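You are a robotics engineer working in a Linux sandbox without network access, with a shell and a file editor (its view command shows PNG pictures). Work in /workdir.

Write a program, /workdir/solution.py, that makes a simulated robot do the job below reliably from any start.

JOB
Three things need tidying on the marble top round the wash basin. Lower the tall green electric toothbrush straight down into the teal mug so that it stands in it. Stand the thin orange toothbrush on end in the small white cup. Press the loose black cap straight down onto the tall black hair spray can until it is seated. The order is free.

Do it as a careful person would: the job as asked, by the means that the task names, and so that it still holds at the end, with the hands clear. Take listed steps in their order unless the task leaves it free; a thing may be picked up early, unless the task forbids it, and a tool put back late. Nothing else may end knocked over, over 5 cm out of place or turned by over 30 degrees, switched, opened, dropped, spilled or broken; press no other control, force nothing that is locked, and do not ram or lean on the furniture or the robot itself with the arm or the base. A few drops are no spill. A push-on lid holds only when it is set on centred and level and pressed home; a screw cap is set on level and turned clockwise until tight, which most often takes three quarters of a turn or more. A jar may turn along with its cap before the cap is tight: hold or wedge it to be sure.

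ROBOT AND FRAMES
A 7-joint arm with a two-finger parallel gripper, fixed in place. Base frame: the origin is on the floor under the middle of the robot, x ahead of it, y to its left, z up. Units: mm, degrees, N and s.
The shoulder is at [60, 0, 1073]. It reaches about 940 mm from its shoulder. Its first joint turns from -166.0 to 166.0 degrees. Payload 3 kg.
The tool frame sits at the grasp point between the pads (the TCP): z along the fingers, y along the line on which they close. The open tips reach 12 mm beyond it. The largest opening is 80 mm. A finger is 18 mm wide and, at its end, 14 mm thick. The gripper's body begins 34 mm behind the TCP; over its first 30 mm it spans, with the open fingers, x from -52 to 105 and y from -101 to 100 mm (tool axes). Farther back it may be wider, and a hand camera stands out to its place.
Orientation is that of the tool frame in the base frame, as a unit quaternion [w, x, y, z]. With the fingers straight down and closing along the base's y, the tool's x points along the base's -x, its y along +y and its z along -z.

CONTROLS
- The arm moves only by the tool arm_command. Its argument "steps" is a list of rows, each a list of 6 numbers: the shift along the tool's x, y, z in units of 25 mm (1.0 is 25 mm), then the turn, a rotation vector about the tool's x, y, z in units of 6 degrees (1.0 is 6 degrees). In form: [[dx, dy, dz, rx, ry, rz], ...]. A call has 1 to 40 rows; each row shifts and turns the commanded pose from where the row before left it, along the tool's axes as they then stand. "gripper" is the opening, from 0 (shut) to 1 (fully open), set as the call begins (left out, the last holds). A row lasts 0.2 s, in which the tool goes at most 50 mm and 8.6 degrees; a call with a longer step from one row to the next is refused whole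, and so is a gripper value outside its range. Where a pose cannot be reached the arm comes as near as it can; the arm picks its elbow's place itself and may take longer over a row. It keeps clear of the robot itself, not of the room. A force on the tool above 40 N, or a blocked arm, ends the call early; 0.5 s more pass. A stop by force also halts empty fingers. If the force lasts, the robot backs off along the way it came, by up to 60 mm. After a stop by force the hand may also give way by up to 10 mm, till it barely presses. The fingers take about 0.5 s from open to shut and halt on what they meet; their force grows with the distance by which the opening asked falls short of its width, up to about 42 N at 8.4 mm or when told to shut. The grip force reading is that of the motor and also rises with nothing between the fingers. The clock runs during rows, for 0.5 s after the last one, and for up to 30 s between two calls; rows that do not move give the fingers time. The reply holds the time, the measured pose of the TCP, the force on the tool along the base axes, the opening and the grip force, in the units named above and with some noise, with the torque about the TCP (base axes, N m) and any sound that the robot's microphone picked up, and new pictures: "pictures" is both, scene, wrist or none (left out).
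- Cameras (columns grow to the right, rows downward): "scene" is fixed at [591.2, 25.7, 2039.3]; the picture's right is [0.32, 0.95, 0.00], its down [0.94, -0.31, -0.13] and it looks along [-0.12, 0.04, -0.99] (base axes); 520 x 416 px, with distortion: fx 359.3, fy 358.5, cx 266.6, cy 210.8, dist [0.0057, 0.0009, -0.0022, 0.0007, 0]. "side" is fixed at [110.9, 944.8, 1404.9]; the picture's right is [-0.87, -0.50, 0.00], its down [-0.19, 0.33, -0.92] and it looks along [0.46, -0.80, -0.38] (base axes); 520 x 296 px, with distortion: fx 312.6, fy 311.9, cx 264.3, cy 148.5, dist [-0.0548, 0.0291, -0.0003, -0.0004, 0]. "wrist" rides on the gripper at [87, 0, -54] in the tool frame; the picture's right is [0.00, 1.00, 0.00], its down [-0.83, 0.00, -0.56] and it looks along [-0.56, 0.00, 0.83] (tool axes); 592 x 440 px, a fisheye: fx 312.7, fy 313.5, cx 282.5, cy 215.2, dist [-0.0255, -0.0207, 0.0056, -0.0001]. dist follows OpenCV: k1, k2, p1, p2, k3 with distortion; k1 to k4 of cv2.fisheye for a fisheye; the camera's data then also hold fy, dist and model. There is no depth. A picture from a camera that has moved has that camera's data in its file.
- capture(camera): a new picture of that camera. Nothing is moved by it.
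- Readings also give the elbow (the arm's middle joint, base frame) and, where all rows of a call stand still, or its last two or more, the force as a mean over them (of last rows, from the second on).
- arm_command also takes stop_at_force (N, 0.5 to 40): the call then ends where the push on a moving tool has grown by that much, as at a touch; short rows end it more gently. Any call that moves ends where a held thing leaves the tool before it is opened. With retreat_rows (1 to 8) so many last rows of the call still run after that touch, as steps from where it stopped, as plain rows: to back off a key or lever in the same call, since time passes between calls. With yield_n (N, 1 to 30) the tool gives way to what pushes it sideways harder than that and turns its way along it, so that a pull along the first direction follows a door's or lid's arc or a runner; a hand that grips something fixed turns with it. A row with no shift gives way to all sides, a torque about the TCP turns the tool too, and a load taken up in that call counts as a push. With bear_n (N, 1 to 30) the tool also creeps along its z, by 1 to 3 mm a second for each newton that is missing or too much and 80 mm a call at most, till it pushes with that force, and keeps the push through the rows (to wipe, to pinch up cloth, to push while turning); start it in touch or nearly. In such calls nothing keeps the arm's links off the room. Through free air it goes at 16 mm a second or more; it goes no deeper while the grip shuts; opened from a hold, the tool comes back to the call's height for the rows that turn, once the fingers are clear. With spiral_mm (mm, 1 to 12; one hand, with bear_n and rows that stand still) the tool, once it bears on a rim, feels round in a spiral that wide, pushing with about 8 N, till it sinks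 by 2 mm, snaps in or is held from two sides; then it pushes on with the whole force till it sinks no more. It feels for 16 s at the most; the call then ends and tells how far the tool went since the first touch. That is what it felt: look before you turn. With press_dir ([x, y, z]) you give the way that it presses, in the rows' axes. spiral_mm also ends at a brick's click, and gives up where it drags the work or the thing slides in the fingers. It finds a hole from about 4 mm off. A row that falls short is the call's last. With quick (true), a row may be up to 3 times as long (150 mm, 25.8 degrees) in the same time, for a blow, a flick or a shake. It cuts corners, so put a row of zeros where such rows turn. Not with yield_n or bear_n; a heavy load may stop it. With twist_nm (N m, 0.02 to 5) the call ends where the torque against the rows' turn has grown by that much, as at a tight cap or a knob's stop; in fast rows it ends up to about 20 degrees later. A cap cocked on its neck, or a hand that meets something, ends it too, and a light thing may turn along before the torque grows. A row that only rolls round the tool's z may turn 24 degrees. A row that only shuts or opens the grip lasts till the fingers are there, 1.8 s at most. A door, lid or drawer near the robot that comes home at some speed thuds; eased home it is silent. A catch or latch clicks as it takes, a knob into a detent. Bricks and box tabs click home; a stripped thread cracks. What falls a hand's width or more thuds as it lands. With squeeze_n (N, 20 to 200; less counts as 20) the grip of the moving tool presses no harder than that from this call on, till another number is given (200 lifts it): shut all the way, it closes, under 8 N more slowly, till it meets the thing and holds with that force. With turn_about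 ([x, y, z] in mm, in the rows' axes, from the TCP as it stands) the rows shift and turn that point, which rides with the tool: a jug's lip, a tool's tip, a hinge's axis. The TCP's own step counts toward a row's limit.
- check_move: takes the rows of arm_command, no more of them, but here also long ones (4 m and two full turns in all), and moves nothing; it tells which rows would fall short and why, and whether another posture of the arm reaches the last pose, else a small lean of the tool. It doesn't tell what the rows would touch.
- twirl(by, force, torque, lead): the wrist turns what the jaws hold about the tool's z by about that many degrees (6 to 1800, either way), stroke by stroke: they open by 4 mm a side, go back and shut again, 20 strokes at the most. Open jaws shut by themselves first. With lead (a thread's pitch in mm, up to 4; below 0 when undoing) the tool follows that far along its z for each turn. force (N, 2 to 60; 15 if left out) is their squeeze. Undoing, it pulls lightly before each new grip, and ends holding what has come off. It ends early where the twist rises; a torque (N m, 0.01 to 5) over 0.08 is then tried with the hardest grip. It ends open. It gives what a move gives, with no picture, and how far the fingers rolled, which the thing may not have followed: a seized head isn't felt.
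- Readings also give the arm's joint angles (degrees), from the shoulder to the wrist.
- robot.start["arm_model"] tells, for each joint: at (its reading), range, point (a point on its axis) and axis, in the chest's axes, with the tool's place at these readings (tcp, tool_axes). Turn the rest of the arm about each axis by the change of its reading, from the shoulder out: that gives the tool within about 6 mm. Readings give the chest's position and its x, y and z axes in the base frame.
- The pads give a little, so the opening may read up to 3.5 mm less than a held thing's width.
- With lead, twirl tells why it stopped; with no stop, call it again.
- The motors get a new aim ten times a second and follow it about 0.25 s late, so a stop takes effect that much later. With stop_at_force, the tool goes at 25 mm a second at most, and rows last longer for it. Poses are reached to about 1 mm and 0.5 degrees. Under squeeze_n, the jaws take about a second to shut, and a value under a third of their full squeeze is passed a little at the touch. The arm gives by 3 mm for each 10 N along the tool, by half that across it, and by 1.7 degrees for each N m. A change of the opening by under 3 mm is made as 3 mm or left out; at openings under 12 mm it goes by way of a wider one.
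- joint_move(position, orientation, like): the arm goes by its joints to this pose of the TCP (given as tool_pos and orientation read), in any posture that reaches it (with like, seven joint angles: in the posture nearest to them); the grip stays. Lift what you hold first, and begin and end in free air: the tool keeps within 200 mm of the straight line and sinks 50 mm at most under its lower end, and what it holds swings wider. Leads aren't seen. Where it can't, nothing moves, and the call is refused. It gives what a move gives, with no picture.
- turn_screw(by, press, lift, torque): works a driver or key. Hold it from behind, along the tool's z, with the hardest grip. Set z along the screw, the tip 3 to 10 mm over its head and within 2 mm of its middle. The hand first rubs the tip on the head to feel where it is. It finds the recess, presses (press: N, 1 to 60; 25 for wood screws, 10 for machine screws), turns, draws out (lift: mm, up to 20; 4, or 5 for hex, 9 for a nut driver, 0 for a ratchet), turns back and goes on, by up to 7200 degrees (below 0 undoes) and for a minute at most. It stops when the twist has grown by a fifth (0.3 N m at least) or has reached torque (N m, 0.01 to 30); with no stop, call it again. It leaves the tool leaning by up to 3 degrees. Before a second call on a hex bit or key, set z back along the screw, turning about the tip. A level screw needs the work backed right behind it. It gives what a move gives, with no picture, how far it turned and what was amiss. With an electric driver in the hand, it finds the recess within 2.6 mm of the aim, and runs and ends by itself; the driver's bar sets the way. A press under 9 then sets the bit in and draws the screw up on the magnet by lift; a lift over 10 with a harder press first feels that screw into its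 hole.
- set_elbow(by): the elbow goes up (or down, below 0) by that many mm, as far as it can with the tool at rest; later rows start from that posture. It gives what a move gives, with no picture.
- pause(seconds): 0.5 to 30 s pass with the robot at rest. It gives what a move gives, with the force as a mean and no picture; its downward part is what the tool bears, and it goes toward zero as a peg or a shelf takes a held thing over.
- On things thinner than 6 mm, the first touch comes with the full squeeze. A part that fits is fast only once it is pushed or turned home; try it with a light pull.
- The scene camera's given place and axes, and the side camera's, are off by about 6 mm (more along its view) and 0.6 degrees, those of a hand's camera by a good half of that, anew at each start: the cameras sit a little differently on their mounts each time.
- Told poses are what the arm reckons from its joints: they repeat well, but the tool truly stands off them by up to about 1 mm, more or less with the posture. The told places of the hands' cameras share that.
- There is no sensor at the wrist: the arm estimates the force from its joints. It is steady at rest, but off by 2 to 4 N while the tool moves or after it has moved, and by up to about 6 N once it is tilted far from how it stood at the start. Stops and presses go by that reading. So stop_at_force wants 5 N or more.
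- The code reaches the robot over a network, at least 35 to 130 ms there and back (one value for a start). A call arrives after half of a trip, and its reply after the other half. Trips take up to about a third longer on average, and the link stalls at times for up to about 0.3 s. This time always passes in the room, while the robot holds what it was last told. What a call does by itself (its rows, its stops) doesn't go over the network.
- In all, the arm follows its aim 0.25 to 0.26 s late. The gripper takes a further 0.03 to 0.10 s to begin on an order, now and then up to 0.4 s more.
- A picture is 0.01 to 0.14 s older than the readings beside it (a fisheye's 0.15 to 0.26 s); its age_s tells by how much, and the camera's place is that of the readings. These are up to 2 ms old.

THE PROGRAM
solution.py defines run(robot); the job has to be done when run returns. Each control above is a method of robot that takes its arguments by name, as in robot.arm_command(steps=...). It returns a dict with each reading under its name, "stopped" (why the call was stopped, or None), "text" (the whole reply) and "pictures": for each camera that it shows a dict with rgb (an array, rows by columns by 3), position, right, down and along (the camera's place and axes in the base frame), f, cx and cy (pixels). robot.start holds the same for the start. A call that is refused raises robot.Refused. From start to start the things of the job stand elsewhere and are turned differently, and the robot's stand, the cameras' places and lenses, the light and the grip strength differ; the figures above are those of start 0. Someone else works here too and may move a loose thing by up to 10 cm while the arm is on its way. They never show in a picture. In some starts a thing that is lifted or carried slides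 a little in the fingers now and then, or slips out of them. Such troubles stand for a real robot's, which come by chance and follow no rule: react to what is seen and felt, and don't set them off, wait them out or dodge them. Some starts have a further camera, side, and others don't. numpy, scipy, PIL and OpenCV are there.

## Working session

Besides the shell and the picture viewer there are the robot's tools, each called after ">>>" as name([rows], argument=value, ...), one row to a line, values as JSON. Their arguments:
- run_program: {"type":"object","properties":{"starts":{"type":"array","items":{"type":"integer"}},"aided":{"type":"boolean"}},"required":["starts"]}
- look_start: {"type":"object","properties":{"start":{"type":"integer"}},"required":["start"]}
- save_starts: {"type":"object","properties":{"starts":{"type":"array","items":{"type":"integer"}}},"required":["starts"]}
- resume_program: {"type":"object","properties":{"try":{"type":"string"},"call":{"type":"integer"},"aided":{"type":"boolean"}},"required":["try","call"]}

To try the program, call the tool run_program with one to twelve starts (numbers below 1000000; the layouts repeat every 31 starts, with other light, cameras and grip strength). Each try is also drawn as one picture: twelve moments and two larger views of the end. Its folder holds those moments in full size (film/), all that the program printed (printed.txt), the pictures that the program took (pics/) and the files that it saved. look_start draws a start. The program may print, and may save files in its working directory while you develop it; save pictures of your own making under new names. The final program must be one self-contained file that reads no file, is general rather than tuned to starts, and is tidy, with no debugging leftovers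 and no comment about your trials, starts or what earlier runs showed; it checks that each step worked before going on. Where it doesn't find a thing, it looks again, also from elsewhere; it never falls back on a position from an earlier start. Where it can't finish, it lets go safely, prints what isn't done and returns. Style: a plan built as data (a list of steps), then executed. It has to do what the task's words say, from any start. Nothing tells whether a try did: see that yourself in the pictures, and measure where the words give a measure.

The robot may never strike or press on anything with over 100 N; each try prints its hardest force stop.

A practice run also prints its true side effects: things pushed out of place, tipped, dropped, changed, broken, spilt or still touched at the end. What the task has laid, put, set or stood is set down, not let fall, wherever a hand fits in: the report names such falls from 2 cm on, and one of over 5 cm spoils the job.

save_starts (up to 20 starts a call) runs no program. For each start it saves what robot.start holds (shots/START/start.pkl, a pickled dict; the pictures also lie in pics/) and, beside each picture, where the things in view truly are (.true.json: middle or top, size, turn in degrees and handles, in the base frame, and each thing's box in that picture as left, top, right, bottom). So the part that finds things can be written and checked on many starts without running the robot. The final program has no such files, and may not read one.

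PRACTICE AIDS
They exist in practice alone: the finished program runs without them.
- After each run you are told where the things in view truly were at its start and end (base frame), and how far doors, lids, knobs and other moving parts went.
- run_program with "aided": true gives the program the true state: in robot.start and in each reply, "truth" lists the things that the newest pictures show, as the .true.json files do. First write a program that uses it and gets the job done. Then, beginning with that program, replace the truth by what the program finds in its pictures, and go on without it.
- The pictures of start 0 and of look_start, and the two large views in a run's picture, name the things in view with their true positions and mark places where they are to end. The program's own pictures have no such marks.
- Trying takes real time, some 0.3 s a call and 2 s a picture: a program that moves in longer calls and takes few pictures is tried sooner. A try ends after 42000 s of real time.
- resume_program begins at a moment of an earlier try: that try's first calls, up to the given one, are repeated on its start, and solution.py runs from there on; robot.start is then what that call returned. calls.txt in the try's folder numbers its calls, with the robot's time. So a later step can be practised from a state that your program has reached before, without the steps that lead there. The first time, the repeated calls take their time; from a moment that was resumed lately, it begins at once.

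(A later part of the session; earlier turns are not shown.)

>>> run_program(starts=[1,2,7,8,9,12,14,16,19,20,23,27], aided=true)

```text
start 1: the program ran to its end; ended at 18 s after 11 calls; force stops 0; side effects: none; picture: runs/007_start1/film.png
truly, at the start (base frame, mm): electric toothbrush middle [470.0, 524.0, 989.0], turned -48.0 degrees; tooth mug top [680.0, 531.0, 884.0], turned 180.0 degrees; toothbrush middle [548.0, 429.0, 889.0], turned -11.0 degrees; rinsing cup top [580.0, 536.0, 884.0], turned 180.0 degrees; hair spray can middle [671.0, -154.0, 979.0], turned -73.0 degrees; shower gel flip cap middle [624.0, -294.0, 1068.0], turned to -0.0 degrees (shut 0.0, open 130.0); soap dispenser pump middle [739.0, -51.0, 1057.0], slid to -0.0 (shut 0.0, open 14.0); basin tap lever middle [666.0, 95.0, 957.0], turned to -0.0 degrees (shut 0.0, open 28.0); hair spray can cap middle [580.0, -194.0, 900.0], turned 180.0 degrees; shampoo flip cap middle [728.0, -266.0, 1038.0], turned to -0.0 degrees (shut 0.0, open 130.0); shower gel bottle middle [624.0, -294.0, 970.0], turned -168.0 degrees
truly, at the end (base frame, mm): electric toothbrush middle [470.0, 524.0, 989.0], turned -48.0 degrees; tooth mug top [680.0, 531.0, 884.0], turned 180.0 degrees; toothbrush middle [548.0, 429.0, 889.0], turned -11.0 degrees; rinsing cup top [580.0, 536.0, 884.0], turned 180.0 degrees; hair spray can middle [671.0, -154.0, 979.0], turned -73.0 degrees; electric toothbrush button middle [458.0, 513.0, 980.0], slid to -0.0 (shut 0.0, open 2.0); basin tap lever middle [666.0, 95.0, 957.0], turned to -0.0 degrees (shut 0.0, open 28.0); rinsing cup middle [580.0, 536.0, 915.0], turned 180.0 degrees; tooth mug middle [680.0, 531.0, 928.0], turned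 180.0 degrees
truly, parts that move: shower gel flip cap turns from 0 (shut) to 130 (open) degrees: -0 at the start, -0 to -0 on the way, -0 at the end; soap dispenser pump slides from 0 (shut) to 14 (open) mm: -0 at the start, -0 to -0 on the way, -0 at the end; basin tap lever turns from 0 (shut) to 28 (open) degrees: -0 at the start, -0 to -0 on the way, -0 at the end; shampoo flip cap turns from 0 (shut) to 130 (open) degrees: -0 at the start, -0 to -0 on the way, -0 at the end; electric toothbrush button slides from 0 (shut) to 2 (open) mm: -0 at the start, -0 to -0 on the way, -0 at the end; shower wall-side door turns from 0 (shut) to 36 (open) degrees: 31 at the start, 31 to 31 on the way, 31 at the end
cpu 0 s

start 2: the program ran to its end; ended at 19 s after 11 calls; force stops 0; side effects: none; picture: runs/007_start2/film.png
truly, at the start (base frame, mm): electric toothbrush middle [673.0, 620.0, 989.0], turned -146.0 degrees; tooth mug top [680.0, 523.0, 884.0], turned 180.0 degrees; toothbrush middle [496.0, 464.0, 889.0], turned 0.0 degrees; rinsing cup top [580.0, 528.0, 884.0], turned 180.0 degrees; hair spray can middle [717.0, -205.0, 979.0], turned 4.0 degrees; rinsing cup middle [580.0, 528.0, 915.0], turned 180.0 degrees; basin tap lever middle [666.0, 145.0, 957.0], turned to -0.0 degrees (shut 0.0, open 28.0)
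truly, at the end (base frame, mm): electric toothbrush middle [673.0, 620.0, 989.0], turned -146.0 degrees; toothbrush middle [496.0, 464.0, 889.0], turned 0.0 degrees; rinsing cup top [580.0, 528.0, 884.0], turned 180.0 degrees; hair spray can middle [717.0, -205.0, 979.0], turned 4.0 degrees; basin tap lever middle [666.0, 145.0, 957.0], turned to -0.0 degrees (shut 0.0, open 28.0); rinsing cup middle [580.0, 528.0, 915.0], turned 180.0 degrees; tooth mug middle [680.0, 523.0, 928.0], turned 180.0 degrees; electric toothbrush button middle [664.0, 634.0, 980.0], slid to -0.0 (shut 0.0, open 2.0); basin plug middle [523.0, 155.0, 755.0], turned -180.0 degrees
truly, parts that move: basin tap lever turns from 0 (shut) to 28 (open) degrees: -0 at the start, -0 to -0 on the way, -0 at the end; electric toothbrush button slides from 0 (shut) to 2 (open) mm: -0 at the start, -0 to -0 on the way, -0 at the end; shower gel flip cap turns from 0 (shut) to 130 (open) degrees: -0 at the start, -0 to -0 on the way, -0 at the end; soap dispenser pump slides from 0 (shut) to 14 (open) mm: -0 at the start, -0 to -0 on the way, -0 at the end; shampoo flip cap turns from 0 (shut) to 130 (open) degrees: -0 at the start, -0 to -0 on the way, -0 at the end; shower wall-side door turns from 0 (shut) to 36 (open) degrees: 31 at the start, 31 to 31 on the way, 31 at the end
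cpu 0 s

start 7: the program ran to its end; ended at 19 s after 11 calls; force stops 0; side effects: none; picture: runs/007_start7/film.png
truly, at the start (base frame, mm): electric toothbrush middle [783.0, -127.0, 989.0], turned -177.0 degrees; toothbrush middle [849.0, -198.0, 889.0], turned 15.0 degrees; rinsing cup top [829.0, 9.0, 884.0], turned 135.0 degrees; hair spray can middle [414.0, -553.0, 979.0], turned -177.0 degrees; shower gel flip cap middle [274.0, -609.0, 1068.0], turned to -0.0 degrees (shut 0.0, open 130.0); shower gel bottle middle [274.0, -609.0, 970.0], turned 147.0 degrees; shampoo flip cap middle [367.0, -663.0, 1038.0], turned to -0.0 degrees (shut 0.0, open 130.0); shower wall-side door middle [88.0, -705.0, 1017.0], turned to 31.0 degrees (shut 0.0, open 36.0); hair spray can cap middle [313.0, -507.0, 900.0], turned 135.0 degrees; soap dispenser pump middle [527.0, -519.0, 1057.0], slid to -0.0 (shut 0.0, open 14.0)
truly, at the end (base frame, mm): electric toothbrush middle [783.0, -127.0, 989.0], turned -177.0 degrees; toothbrush middle [849.0, -198.0, 889.0], turned 15.0 degrees; rinsing cup top [829.0, 9.0, 884.0], turned 135.0 degrees; hair spray can middle [414.0, -553.0, 979.0], turned -177.0 degrees; electric toothbrush button middle [783.0, -111.0, 980.0], slid to -0.0 (shut 0.0, open 2.0); rinsing cup middle [829.0, 9.0, 915.0], turned 135.0 degrees; basin tap lever middle [574.0, -369.0, 957.0], turned to -0.0 degrees (shut 0.0, open 28.0); tooth mug middle [897.0, -65.0, 928.0], turned 135.0 degrees
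truly, parts that move: shower gel flip cap turns from 0 (shut) to 130 (open) degrees: -0 at the start, -0 to -0 on the way, -0 at the end; shampoo flip cap turns from 0 (shut) to 130 (open) degrees: -0 at the start, -0 to -0 on the way, -0 at the end; shower wall-side door turns from 0 (shut) to 36 (open) degrees: 31 at the start, 31 to 31 on the way, 31 at the end; soap dispenser pump slides from 0 (shut) to 14 (open) mm: -0 at the start, -0 to -0 on the way, -0 at the end; electric toothbrush button slides from 0 (shut) to 2 (open) mm: -0 at the start, -0 to -0 on the way, -0 at the end; basin tap lever turns from 0 (shut) to 28 (open) degrees: -0 at the start, -0 to -0 on the way, -0 at the end
cpu 0 s

start 8: the program ran to its end; ended at 21 s after 11 calls; force stops 0; side effects: none; picture: runs/007_start8/film.png
truly, at the start (base frame, mm): electric toothbrush middle [560.0, 569.0, 989.0], turned -38.0 degrees; tooth mug top [730.0, 522.0, 884.0], turned 180.0 degrees; toothbrush middle [630.0, 428.0, 889.0], turned 180.0 degrees; rinsing cup top [630.0, 527.0, 884.0], turned 180.0 degrees; hair spray can middle [671.0, -123.0, 979.0], turned 65.0 degrees
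truly, at the end (base frame, mm): electric toothbrush middle [560.0, 569.0, 989.0], turned -38.0 degrees; tooth mug top [730.0, 522.0, 884.0], turned 180.0 degrees; toothbrush middle [630.0, 428.0, 889.0], turned 180.0 degrees; hair spray can middle [671.0, -123.0, 979.0], turned 65.0 degrees; electric toothbrush button middle [550.0, 556.0, 980.0], slid to -0.0 (shut 0.0, open 2.0); basin tap lever middle [716.0, 145.0, 957.0], turned to -0.0 degrees (shut 0.0, open 28.0); rinsing cup middle [630.0, 527.0, 915.0], turned 180.0 degrees; tooth mug middle [730.0, 522.0, 928.0], turned 180.0 degrees; basin plug middle [573.0, 155.0, 755.0], turned 180.0 degrees
truly, parts that move: electric toothbrush button slides from 0 (shut) to 2 (open) mm: -0 at the start, -0 to -0 on the way, -0 at the end; basin tap lever turns from 0 (shut) to 28 (open) degrees: -0 at the start, -0 to -0 on the way, -0 at the end; shower gel flip cap turns from 0 (shut) to 130 (open) degrees: -0 at the start, -0 to -0 on the way, -0 at the end; soap dispenser pump slides from 0 (shut) to 14 (open) mm: -0 at the start, -0 to -0 on the way, -0 at the end; shampoo flip cap turns from 0 (shut) to 130 (open) degrees: -0 at the start, -0 to -0 on the way, -0 at the end; shower wall-side door turns from 0 (shut) to 36 (open) degrees: 31 at the start, 31 to 31 on the way, 31 at the end
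cpu 0 s

start 9: the program ran to its end; ended at 19 s after 11 calls; force stops 0; side effects: none; picture: runs/007_start9/film.png
truly, at the start (base frame, mm): electric toothbrush middle [451.0, 476.0, 989.0], turned -63.0 degrees; tooth mug top [680.0, 592.0, 884.0], turned 180.0 degrees; toothbrush middle [706.0, 443.0, 889.0], turned 124.0 degrees; rinsing cup top [580.0, 597.0, 884.0], turned 180.0 degrees; hair spray can middle [700.0, -123.0, 979.0], turned -82.0 degrees; shower gel flip cap middle [624.0, -233.0, 1068.0], turned to -0.0 degrees (shut 0.0, open 130.0); soap dispenser pump middle [739.0, 10.0, 1057.0], slid to -0.0 (shut 0.0, open 14.0); basin tap lever middle [666.0, 145.0, 957.0], turned to -0.0 degrees (shut 0.0, open 28.0); hair spray can cap middle [580.0, -133.0, 900.0], turned 180.0 degrees
truly, at the end (base frame, mm): electric toothbrush middle [451.0, 476.0, 989.0], turned -63.0 degrees; toothbrush middle [706.0, 443.0, 889.0], turned 124.0 degrees; rinsing cup top [580.0, 597.0, 884.0], turned 180.0 degrees; hair spray can middle [700.0, -123.0, 979.0], turned -82.0 degrees; electric toothbrush button middle [437.0, 468.0, 980.0], slid to -0.0 (shut 0.0, open 2.0); rinsing cup middle [580.0, 597.0, 915.0], turned 180.0 degrees; basin tap lever middle [666.0, 145.0, 957.0], turned to -0.0 degrees (shut 0.0, open 28.0); tooth mug middle [680.0, 592.0, 928.0], turned 180.0 degrees
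truly, parts that move: shower gel flip cap turns from 0 (shut) to 130 (open) degrees: -0 at the start, -0 to -0 on the way, -0 at the end; soap dispenser pump slides from 0 (shut) to 14 (open) mm: -0 at the start, -0 to -0 on the way, -0 at the end; basin tap lever turns from 0 (shut) to 28 (open) degrees: -0 at the start, -0 to -0 on the way, -0 at the end; electric toothbrush button slides from 0 (shut) to 2 (open) mm: -0 at the start, -0 to -0 on the way, -0 at the end; shampoo flip cap turns from 0 (shut) to 130 (open) degrees: -0 at the start, -0 to -0 on the way, -0 at the end; shower wall-side door turns from 0 (shut) to 36 (open) degrees: 31 at the start, 31 to 31 on the way, 31 at the end
cpu 0 s

start 12: the program ran to its end; ended at 20 s after 11 calls; force stops 0; side effects: none; picture: runs/007_start12/film.png
truly, at the start (base frame, mm): electric toothbrush middle [600.0, 525.0, 989.0], turned 177.0 degrees; tooth mug top [680.0, 581.0, 884.0], turned 180.0 degrees; toothbrush middle [640.0, 444.0, 889.0], turned -4.0 degrees; rinsing cup top [580.0, 586.0, 884.0], turned 180.0 degrees; hair spray can middle [655.0, -129.0, 979.0], turned 145.0 degrees; soap dispenser pump middle [739.0, -1.0, 1057.0], slid to -0.0 (shut 0.0, open 14.0); shower gel flip cap middle [624.0, -244.0, 1068.0], turned to -0.0 degrees (shut 0.0, open 130.0); basin tap lever middle [666.0, 145.0, 957.0], turned to -0.0 degrees (shut 0.0, open 28.0); soap dispenser middle [748.0, -6.0, 956.0], turned -120.0 degrees; shampoo flip cap middle [728.0, -216.0, 1038.0], turned to -0.0 degrees (shut 0.0, open 130.0); mini rose water bottle cap middle [765.0, -82.0, 957.0], turned -110.0 degrees; hair spray can cap middle [580.0, -144.0, 900.0], turned 180.0 degrees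; shower gel bottle middle [624.0, -244.0, 970.0], turned -168.0 degrees; mini rose water bottle middle [765.0, -82.0, 920.0], turned -110.0 degrees; shampoo bottle middle [728.0, -216.0, 955.0], turned -160.0 degrees
truly, at the end (base frame, mm): electric toothbrush middle [600.0, 525.0, 989.0], turned 177.0 degrees; tooth mug top [680.0, 581.0, 884.0], turned 180.0 degrees; toothbrush middle [640.0, 444.0, 889.0], turned -4.0 degrees; rinsing cup top [580.0, 586.0, 884.0], turned 180.0 degrees; hair spray can middle [655.0, -129.0, 979.0], turned 145.0 degrees; basin tap lever middle [666.0, 145.0, 957.0], turned to -0.0 degrees (shut 0.0, open 28.0); rinsing cup middle [580.0, 586.0, 915.0], turned 180.0 degrees; tooth mug middle [680.0, 581.0, 928.0], turned 180.0 degrees
truly, parts that move: soap dispenser pump slides from 0 (shut) to 14 (open) mm: -0 at the start, -0 to -0 on the way, -0 at the end; shower gel flip cap turns from 0 (shut) to 130 (open) degrees: -0 at the start, -0 to -0 on the way, -0 at the end; basin tap lever turns from 0 (shut) to 28 (open) degrees: -0 at the start, -0 to -0 on the way, -0 at the end; shampoo flip cap turns from 0 (shut) to 130 (open) degrees: -0 at the start, -0 to -0 on the way, -0 at the end; shower wall-side door turns from 0 (shut) to 36 (open) degrees: 31 at the start, 31 to 31 on the way, 31 at the end
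cpu 0 s

start 14: the program ran to its end; ended at 18 s after 11 calls; force stops 0; side effects: none; picture: runs/007_start14/film.png
truly, at the start (base frame, mm): electric toothbrush middle [444.0, 550.0, 989.0], turned -92.0 degrees; tooth mug top [680.0, 582.0, 884.0], turned 180.0 degrees; toothbrush middle [640.0, 478.0, 889.0], turned -166.0 degrees; rinsing cup top [580.0, 587.0, 884.0], turned 180.0 degrees; hair spray can middle [646.0, -160.0, 979.0], turned 83.0 degrees; soap dispenser pump middle [739.0, 0.0, 1057.0], slid to -0.0 (shut 0.0, open 14.0); shower gel flip cap middle [624.0, -243.0, 1068.0], turned to -0.0 degrees (shut 0.0, open 130.0); basin tap lever middle [666.0, 145.0, 957.0], turned to -0.0 degrees (shut 0.0, open 28.0); hair spray can cap middle [580.0, -143.0, 900.0], turned 180.0 degrees; shower gel bottle middle [624.0, -243.0, 970.0], turned -168.0 degrees; soap dispenser middle [748.0, -5.0, 956.0], turned -120.0 degrees
truly, at the end (base frame, mm): electric toothbrush middle [444.0, 550.0, 989.0], turned -92.0 degrees; tooth mug top [680.0, 582.0, 884.0], turned 180.0 degrees; toothbrush middle [640.0, 478.0, 889.0], turned -166.0 degrees; rinsing cup top [580.0, 587.0, 884.0], turned 180.0 degrees; hair spray can middle [646.0, -160.0, 979.0], turned 83.0 degrees; electric toothbrush button middle [428.0, 550.0, 980.0], slid to -0.0 (shut 0.0, open 2.0); basin tap lever middle [666.0, 145.0, 957.0], turned to -0.0 degrees (shut 0.0, open 28.0); rinsing cup middle [580.0, 587.0, 915.0], turned 180.0 degrees; tooth mug middle [680.0, 582.0, 928.0], turned 180.0 degrees
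truly, parts that move: soap dispenser pump slides from 0 (shut) to 14 (open) mm: -0 at the start, -0 to -0 on the way, -0 at the end; shower gel flip cap turns from 0 (shut) to 130 (open) degrees: -0 at the start, -0 to -0 on the way, -0 at the end; basin tap lever turns from 0 (shut) to 28 (open) degrees: -0 at the start, -0 to -0 on the way, -0 at the end; electric toothbrush button slides from 0 (shut) to 2 (open) mm: -0 at the start, -0 to -0 on the way, -0 at the end; shampoo flip cap turns from 0 (shut) to 130 (open) degrees: -0 at the start, -0 to -0 on the way, -0 at the end; shower wall-side door turns from 0 (shut) to 36 (open) degrees: 31 at the start, 31 to 31 on the way, 31 at the end
cpu 0 s

start 16: the program ran to its end; ended at 19 s after 11 calls; force stops 0; side effects: none; picture: runs/007_start16/film.png
truly, at the start (base frame, mm): electric toothbrush middle [817.0, 136.0, 989.0], turned 116.0 degrees; tooth mug top [898.0, -42.0, 884.0], turned 135.0 degrees; toothbrush middle [812.0, -76.0, 889.0], turned 115.0 degrees; rinsing cup top [831.0, 32.0, 884.0], turned 135.0 degrees; hair spray can middle [431.0, -608.0, 979.0], turned -180.0 degrees; soap dispenser pump middle [528.0, -496.0, 1057.0], slid to -0.0 (shut 0.0, open 14.0); basin tap lever middle [609.0, -333.0, 957.0], turned to -0.0 degrees (shut 0.0, open 28.0); shower gel flip cap middle [275.0, -586.0, 1068.0], turned to -0.0 degrees (shut 0.0, open 130.0); soap dispenser middle [531.0, -506.0, 956.0], turned -165.0 degrees; shampoo flip cap middle [368.0, -640.0, 1038.0], turned to -0.0 degrees (shut 0.0, open 130.0); mini rose water bottle cap middle [489.0, -571.0, 957.0], turned -155.0 degrees; hair spray can cap middle [315.0, -484.0, 900.0], turned 135.0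 degrees
truly, at the end (base frame, mm): electric toothbrush middle [817.0, 136.0, 989.0], turned 116.0 degrees; tooth mug top [898.0, -42.0, 884.0], turned 135.0 degrees; toothbrush middle [812.0, -76.0, 889.0], turned 115.0 degrees; rinsing cup top [831.0, 32.0, 884.0], turned 135.0 degrees; hair spray can middle [431.0, -608.0, 979.0], turned -180.0 degrees; basin tap lever middle [609.0, -333.0, 957.0], turned to -0.0 degrees (shut 0.0, open 28.0); rinsing cup middle [831.0, 32.0, 915.0], turned 135.0 degrees; tooth mug middle [898.0, -42.0, 928.0], turned 135.0 degrees
truly, parts that move: soap dispenser pump slides from 0 (shut) to 14 (open) mm: -0 at the start, -0 to -0 on the way, -0 at the end; basin tap lever turns from 0 (shut) to 28 (open) degrees: -0 at the start, -0 to -0 on the way, -0 at the end; shower gel flip cap turns from 0 (shut) to 130 (open) degrees: -0 at the start, -0 to -0 on the way, -0 at the end; shampoo flip cap turns from 0 (shut) to 130 (open) degrees: -0 at the start, -0 to -0 on the way, -0 at the end; shower wall-side door turns from 0 (shut) to 36 (open) degrees: 31 at the start, 31 to 31 on the way, 31 at the end
cpu 0 s

start 19: the program ran to its end; ended at 19 s after 11 calls; force stops 0; side effects: none; picture: runs/007_start19/film.png
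truly, at the start (base frame, mm): electric toothbrush middle [521.0, 505.0, 989.0], turned 111.0 degrees; tooth mug top [680.0, 580.0, 884.0], turned 180.0 degrees; toothbrush middle [710.0, 452.0, 889.0], turned 8.0 degrees; rinsing cup top [580.0, 585.0, 884.0], turned -180.0 degrees; hair spray can middle [750.0, -150.0, 979.0], turned -135.0 degrees; shower gel flip cap middle [624.0, -245.0, 1068.0], turned to -0.0 degrees (shut 0.0, open 130.0); shampoo flip cap middle [728.0, -217.0, 1038.0], turned to -0.0 degrees (shut 0.0, open 130.0); soap dispenser pump middle [739.0, -3.0, 1057.0], slid to -0.0 (shut 0.0, open 14.0); shower gel bottle middle [624.0, -245.0, 970.0], turned -168.0 degrees; hair spray can cap middle [580.0, -145.0, 900.0], turned 180.0 degrees; shampoo bottle middle [728.0, -217.0, 955.0], turned -160.0 degrees; shower wall-side door middle [560.0, -436.0, 1017.0], turned to 31.0 degrees (shut 0.0, open 36.0); mini rose water bottle cap middle [765.0, -83.0, 957.0], turned -110.0 degrees; soap dispenser middle [748.0, -8.0, 956.0], turned -120.0 degrees; mini rose water bottle middle [765.0, -83.0, 920.0], turned -110.0 degrees; basin tap lever middle [666.0, 145.0, 957.0], turned to -0.0 degrees (shut 0.0, open 28.0)
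truly, at the end (base frame, mm): electric toothbrush middle [521.0, 505.0, 989.0], turned 111.0 degrees; tooth mug top [680.0, 580.0, 884.0], turned 180.0 degrees; toothbrush middle [710.0, 452.0, 889.0], turned 8.0 degrees; rinsing cup top [580.0, 585.0, 884.0], turned -180.0 degrees; hair spray can middle [750.0, -150.0, 979.0], turned -135.0 degrees; basin tap lever middle [666.0, 145.0, 957.0], turned to -0.0 degrees (shut 0.0, open 28.0); rinsing cup middle [580.0, 585.0, 915.0], turned -180.0 degrees; tooth mug middle [680.0, 580.0, 928.0], turned 180.0 degrees
truly, parts that move: shower gel flip cap turns from 0 (shut) to 130 (open) degrees: -0 at the start, -0 to -0 on the way, -0 at the end; shampoo flip cap turns from 0 (shut) to 130 (open) degrees: -0 at the start, -0 to -0 on the way, -0 at the end; soap dispenser pump slides from 0 (shut) to 14 (open) mm: -0 at the start, -0 to -0 on the way, -0 at the end; shower wall-side door turns from 0 (shut) to 36 (open) degrees: 31 at the start, 31 to 31 on the way, 31 at the end; basin tap lever turns from 0 (shut) to 28 (open) degrees: -0 at the start, -0 to -0 on the way, -0 at the end
cpu 0 s

start 20: the program ran to its end; ended at 19 s after 11 calls; force stops 0; side effects: none; picture: runs/007_start20/film.png
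truly, at the start (base frame, mm): electric toothbrush middle [509.0, 450.0, 989.0], turned -93.0 degrees; tooth mug top [730.0, 533.0, 884.0], turned 180.0 degrees; toothbrush middle [633.0, 470.0, 889.0], turned -173.0 degrees; rinsing cup top [630.0, 538.0, 884.0], turned -180.0 degrees; hair spray can middle [800.0, -197.0, 979.0], turned -135.0 degrees; basin tap lever middle [716.0, 95.0, 957.0], turned to -0.0 degrees (shut 0.0, open 28.0); soap dispenser pump middle [789.0, -49.0, 1057.0], slid to -0.0 (shut 0.0, open 14.0); shower gel flip cap middle [674.0, -292.0, 1068.0], turned to -0.0 degrees (shut 0.0, open 130.0)
truly, at the end (base frame, mm): electric toothbrush middle [509.0, 450.0, 989.0], turned -93.0 degrees; tooth mug top [730.0, 533.0, 884.0], turned 180.0 degrees; toothbrush middle [633.0, 470.0, 889.0], turned -173.0 degrees; rinsing cup top [630.0, 538.0, 884.0], turned -180.0 degrees; hair spray can middle [800.0, -197.0, 979.0], turned -135.0 degrees; electric toothbrush button middle [493.0, 451.0, 980.0], slid to -0.0 (shut 0.0, open 2.0); basin tap lever middle [716.0, 95.0, 957.0], turned to -0.0 degrees (shut 0.0, open 28.0); rinsing cup middle [630.0, 538.0, 915.0], turned -180.0 degrees; tooth mug middle [730.0, 533.0, 928.0], turned 180.0 degrees
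truly, parts that move: basin tap lever turns from 0 (shut) to 28 (open) degrees: -0 at the start, -0 to -0 on the way, -0 at the end; soap dispenser pump slides from 0 (shut) to 14 (open) mm: -0 at the start, -0 to -0 on the way, -0 at the end; shower gel flip cap turns from 0 (shut) to 130 (open) degrees: -0 at the start, -0 to -0 on the way, -0 at the end; electric toothbrush button slides from 0 (shut) to 2 (open) mm: -0 at the start, -0 to -0 on the way, -0 at the end; shampoo flip cap turns from 0 (shut) to 130 (open) degrees: -0 at the start, -0 to -0 on the way, -0 at the end; shower wall-side door turns from 0 (shut) to 36 (open) degrees: 31 at the start, 31 to 31 on the way, 31 at the end
cpu 0 s

start 23: the program ran to its end; ended at 19 s after 11 calls; force stops 0; side effects: none; picture: runs/007_start23/film.png
truly, at the start (base frame, mm): electric toothbrush middle [557.0, 510.0, 989.0], turned 124.0 degrees; toothbrush middle [595.0, 605.0, 889.0], turned -174.0 degrees; rinsing cup top [630.0, 538.0, 884.0], turned 180.0 degrees; hair spray can middle [727.0, -145.0, 979.0], turned -94.0 degrees
truly, at the end (base frame, mm): electric toothbrush middle [557.0, 510.0, 989.0], turned 124.0 degrees; tooth mug top [730.0, 533.0, 884.0], turned 180.0 degrees; toothbrush middle [595.0, 605.0, 889.0], turned -174.0 degrees; rinsing cup top [630.0, 538.0, 884.0], turned 180.0 degrees; hair spray can middle [727.0, -145.0, 979.0], turned -94.0 degrees; basin tap lever middle [716.0, 145.0, 957.0], turned to -0.0 degrees (shut 0.0, open 28.0); rinsing cup middle [630.0, 538.0, 915.0], turned 180.0 degrees; tooth mug middle [730.0, 533.0, 928.0], turned 180.0 degrees; basin plug middle [573.0, 155.0, 755.0], turned -180.0 degrees
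truly, parts that move: basin tap lever turns from 0 (shut) to 28 (open) degrees: -0 at the start, -0 to -0 on the way, -0 at the end; shower gel flip cap turns from 0 (shut) to 130 (open) degrees: -0 at the start, -0 to -0 on the way, -0 at the end; soap dispenser pump slides from 0 (shut) to 14 (open) mm: -0 at the start, -0 to -0 on the way, -0 at the end; shampoo flip cap turns from 0 (shut) to 130 (open) degrees: -0 at the start, -0 to -0 on the way, -0 at the end; shower wall-side door turns from 0 (shut) to 36 (open) degrees: 31 at the start, 31 to 31 on the way, 31 at the end
cpu 0 s

start 27: the program ran to its end; ended at 16 s after 11 calls; force stops 0; side effects: none; picture: runs/007_start27/film.png
truly, at the start (base frame, mm): electric toothbrush middle [672.0, -57.0, 989.0], turned 87.0 degrees; tooth mug top [846.0, -115.0, 884.0], turned 135.0 degrees; toothbrush middle [763.0, -214.0, 889.0], turned 114.0 degrees; rinsing cup top [779.0, -41.0, 884.0], turned 135.0 degrees; hair spray can middle [380.0, -681.0, 979.0], turned 180.0 degrees
truly, at the end (base frame, mm): electric toothbrush middle [672.0, -57.0, 989.0], turned 87.0 degrees; tooth mug top [846.0, -115.0, 884.0], turned 135.0 degrees; toothbrush middle [763.0, -214.0, 889.0], turned 114.0 degrees; rinsing cup top [779.0, -41.0, 884.0], turned 135.0 degrees; hair spray can middle [380.0, -681.0, 979.0], turned 180.0 degrees; basin tap lever middle [538.0, -404.0, 957.0], turned to -0.0 degrees (shut 0.0, open 28.0); rinsing cup middle [779.0, -41.0, 915.0], turned 135.0 degrees; tooth mug middle [846.0, -115.0, 928.0], turned 135.0 degrees
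truly, parts that move: basin tap lever turns from 0 (shut) to 28 (open) degrees: -0 at the start, -0 to -0 on the way, -0 at the end; shower gel flip cap turns from 0 (shut) to 130 (open) degrees: -0 at the start, -0 to -0 on the way, -0 at the end; soap dispenser pump slides from 0 (shut) to 14 (open) mm: -0 at the start, -0 to -0 on the way, -0 at the end; shampoo flip cap turns from 0 (shut) to 130 (open) degrees: -0 at the start, -0 to -0 on the way, -0 at the end; shower wall-side door turns from 0 (shut) to 36 (open) degrees: 31 at the start, 31 to 31 on the way, 31 at the end
cpu 0 s
```

```bash
cd /workdir; ls; cat build.sh; ls src dev runs
```

```text
build.sh
dev
pics
runs
shots
solution.py
src
start0
tmp
#!/bin/bash
cd /workdir
python3 - "$1" <<'P'
import glob,sys
s='\n\n\n'.join(open(f).read().strip('\n') for f in sorted(glob.glob('src/*.py')))+'\n'
open('dev/sol.py','w').write(s)
if sys.argv[1]: s+='\n\n'+open('dev/wrap.py').read()+('' if sys.argv[1]=='dev' else open(sys.argv[1]).read())
open('solution.py','w').write(s)
P
dev:
cal.py
explore_head.py
kin.py
lib.py
m1.py
m2.py
sol.py
t_survey.py
top.py
wrap.py

runs:
003_start0
004_start30
005_start17
006_start17
007_start1
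007_start12
007_start14
007_start16
007_start19
007_start2
007_start20
007_start23
007_start27
007_start7
007_start8
007_start9

src:
10_base.py
40_chain.py
```

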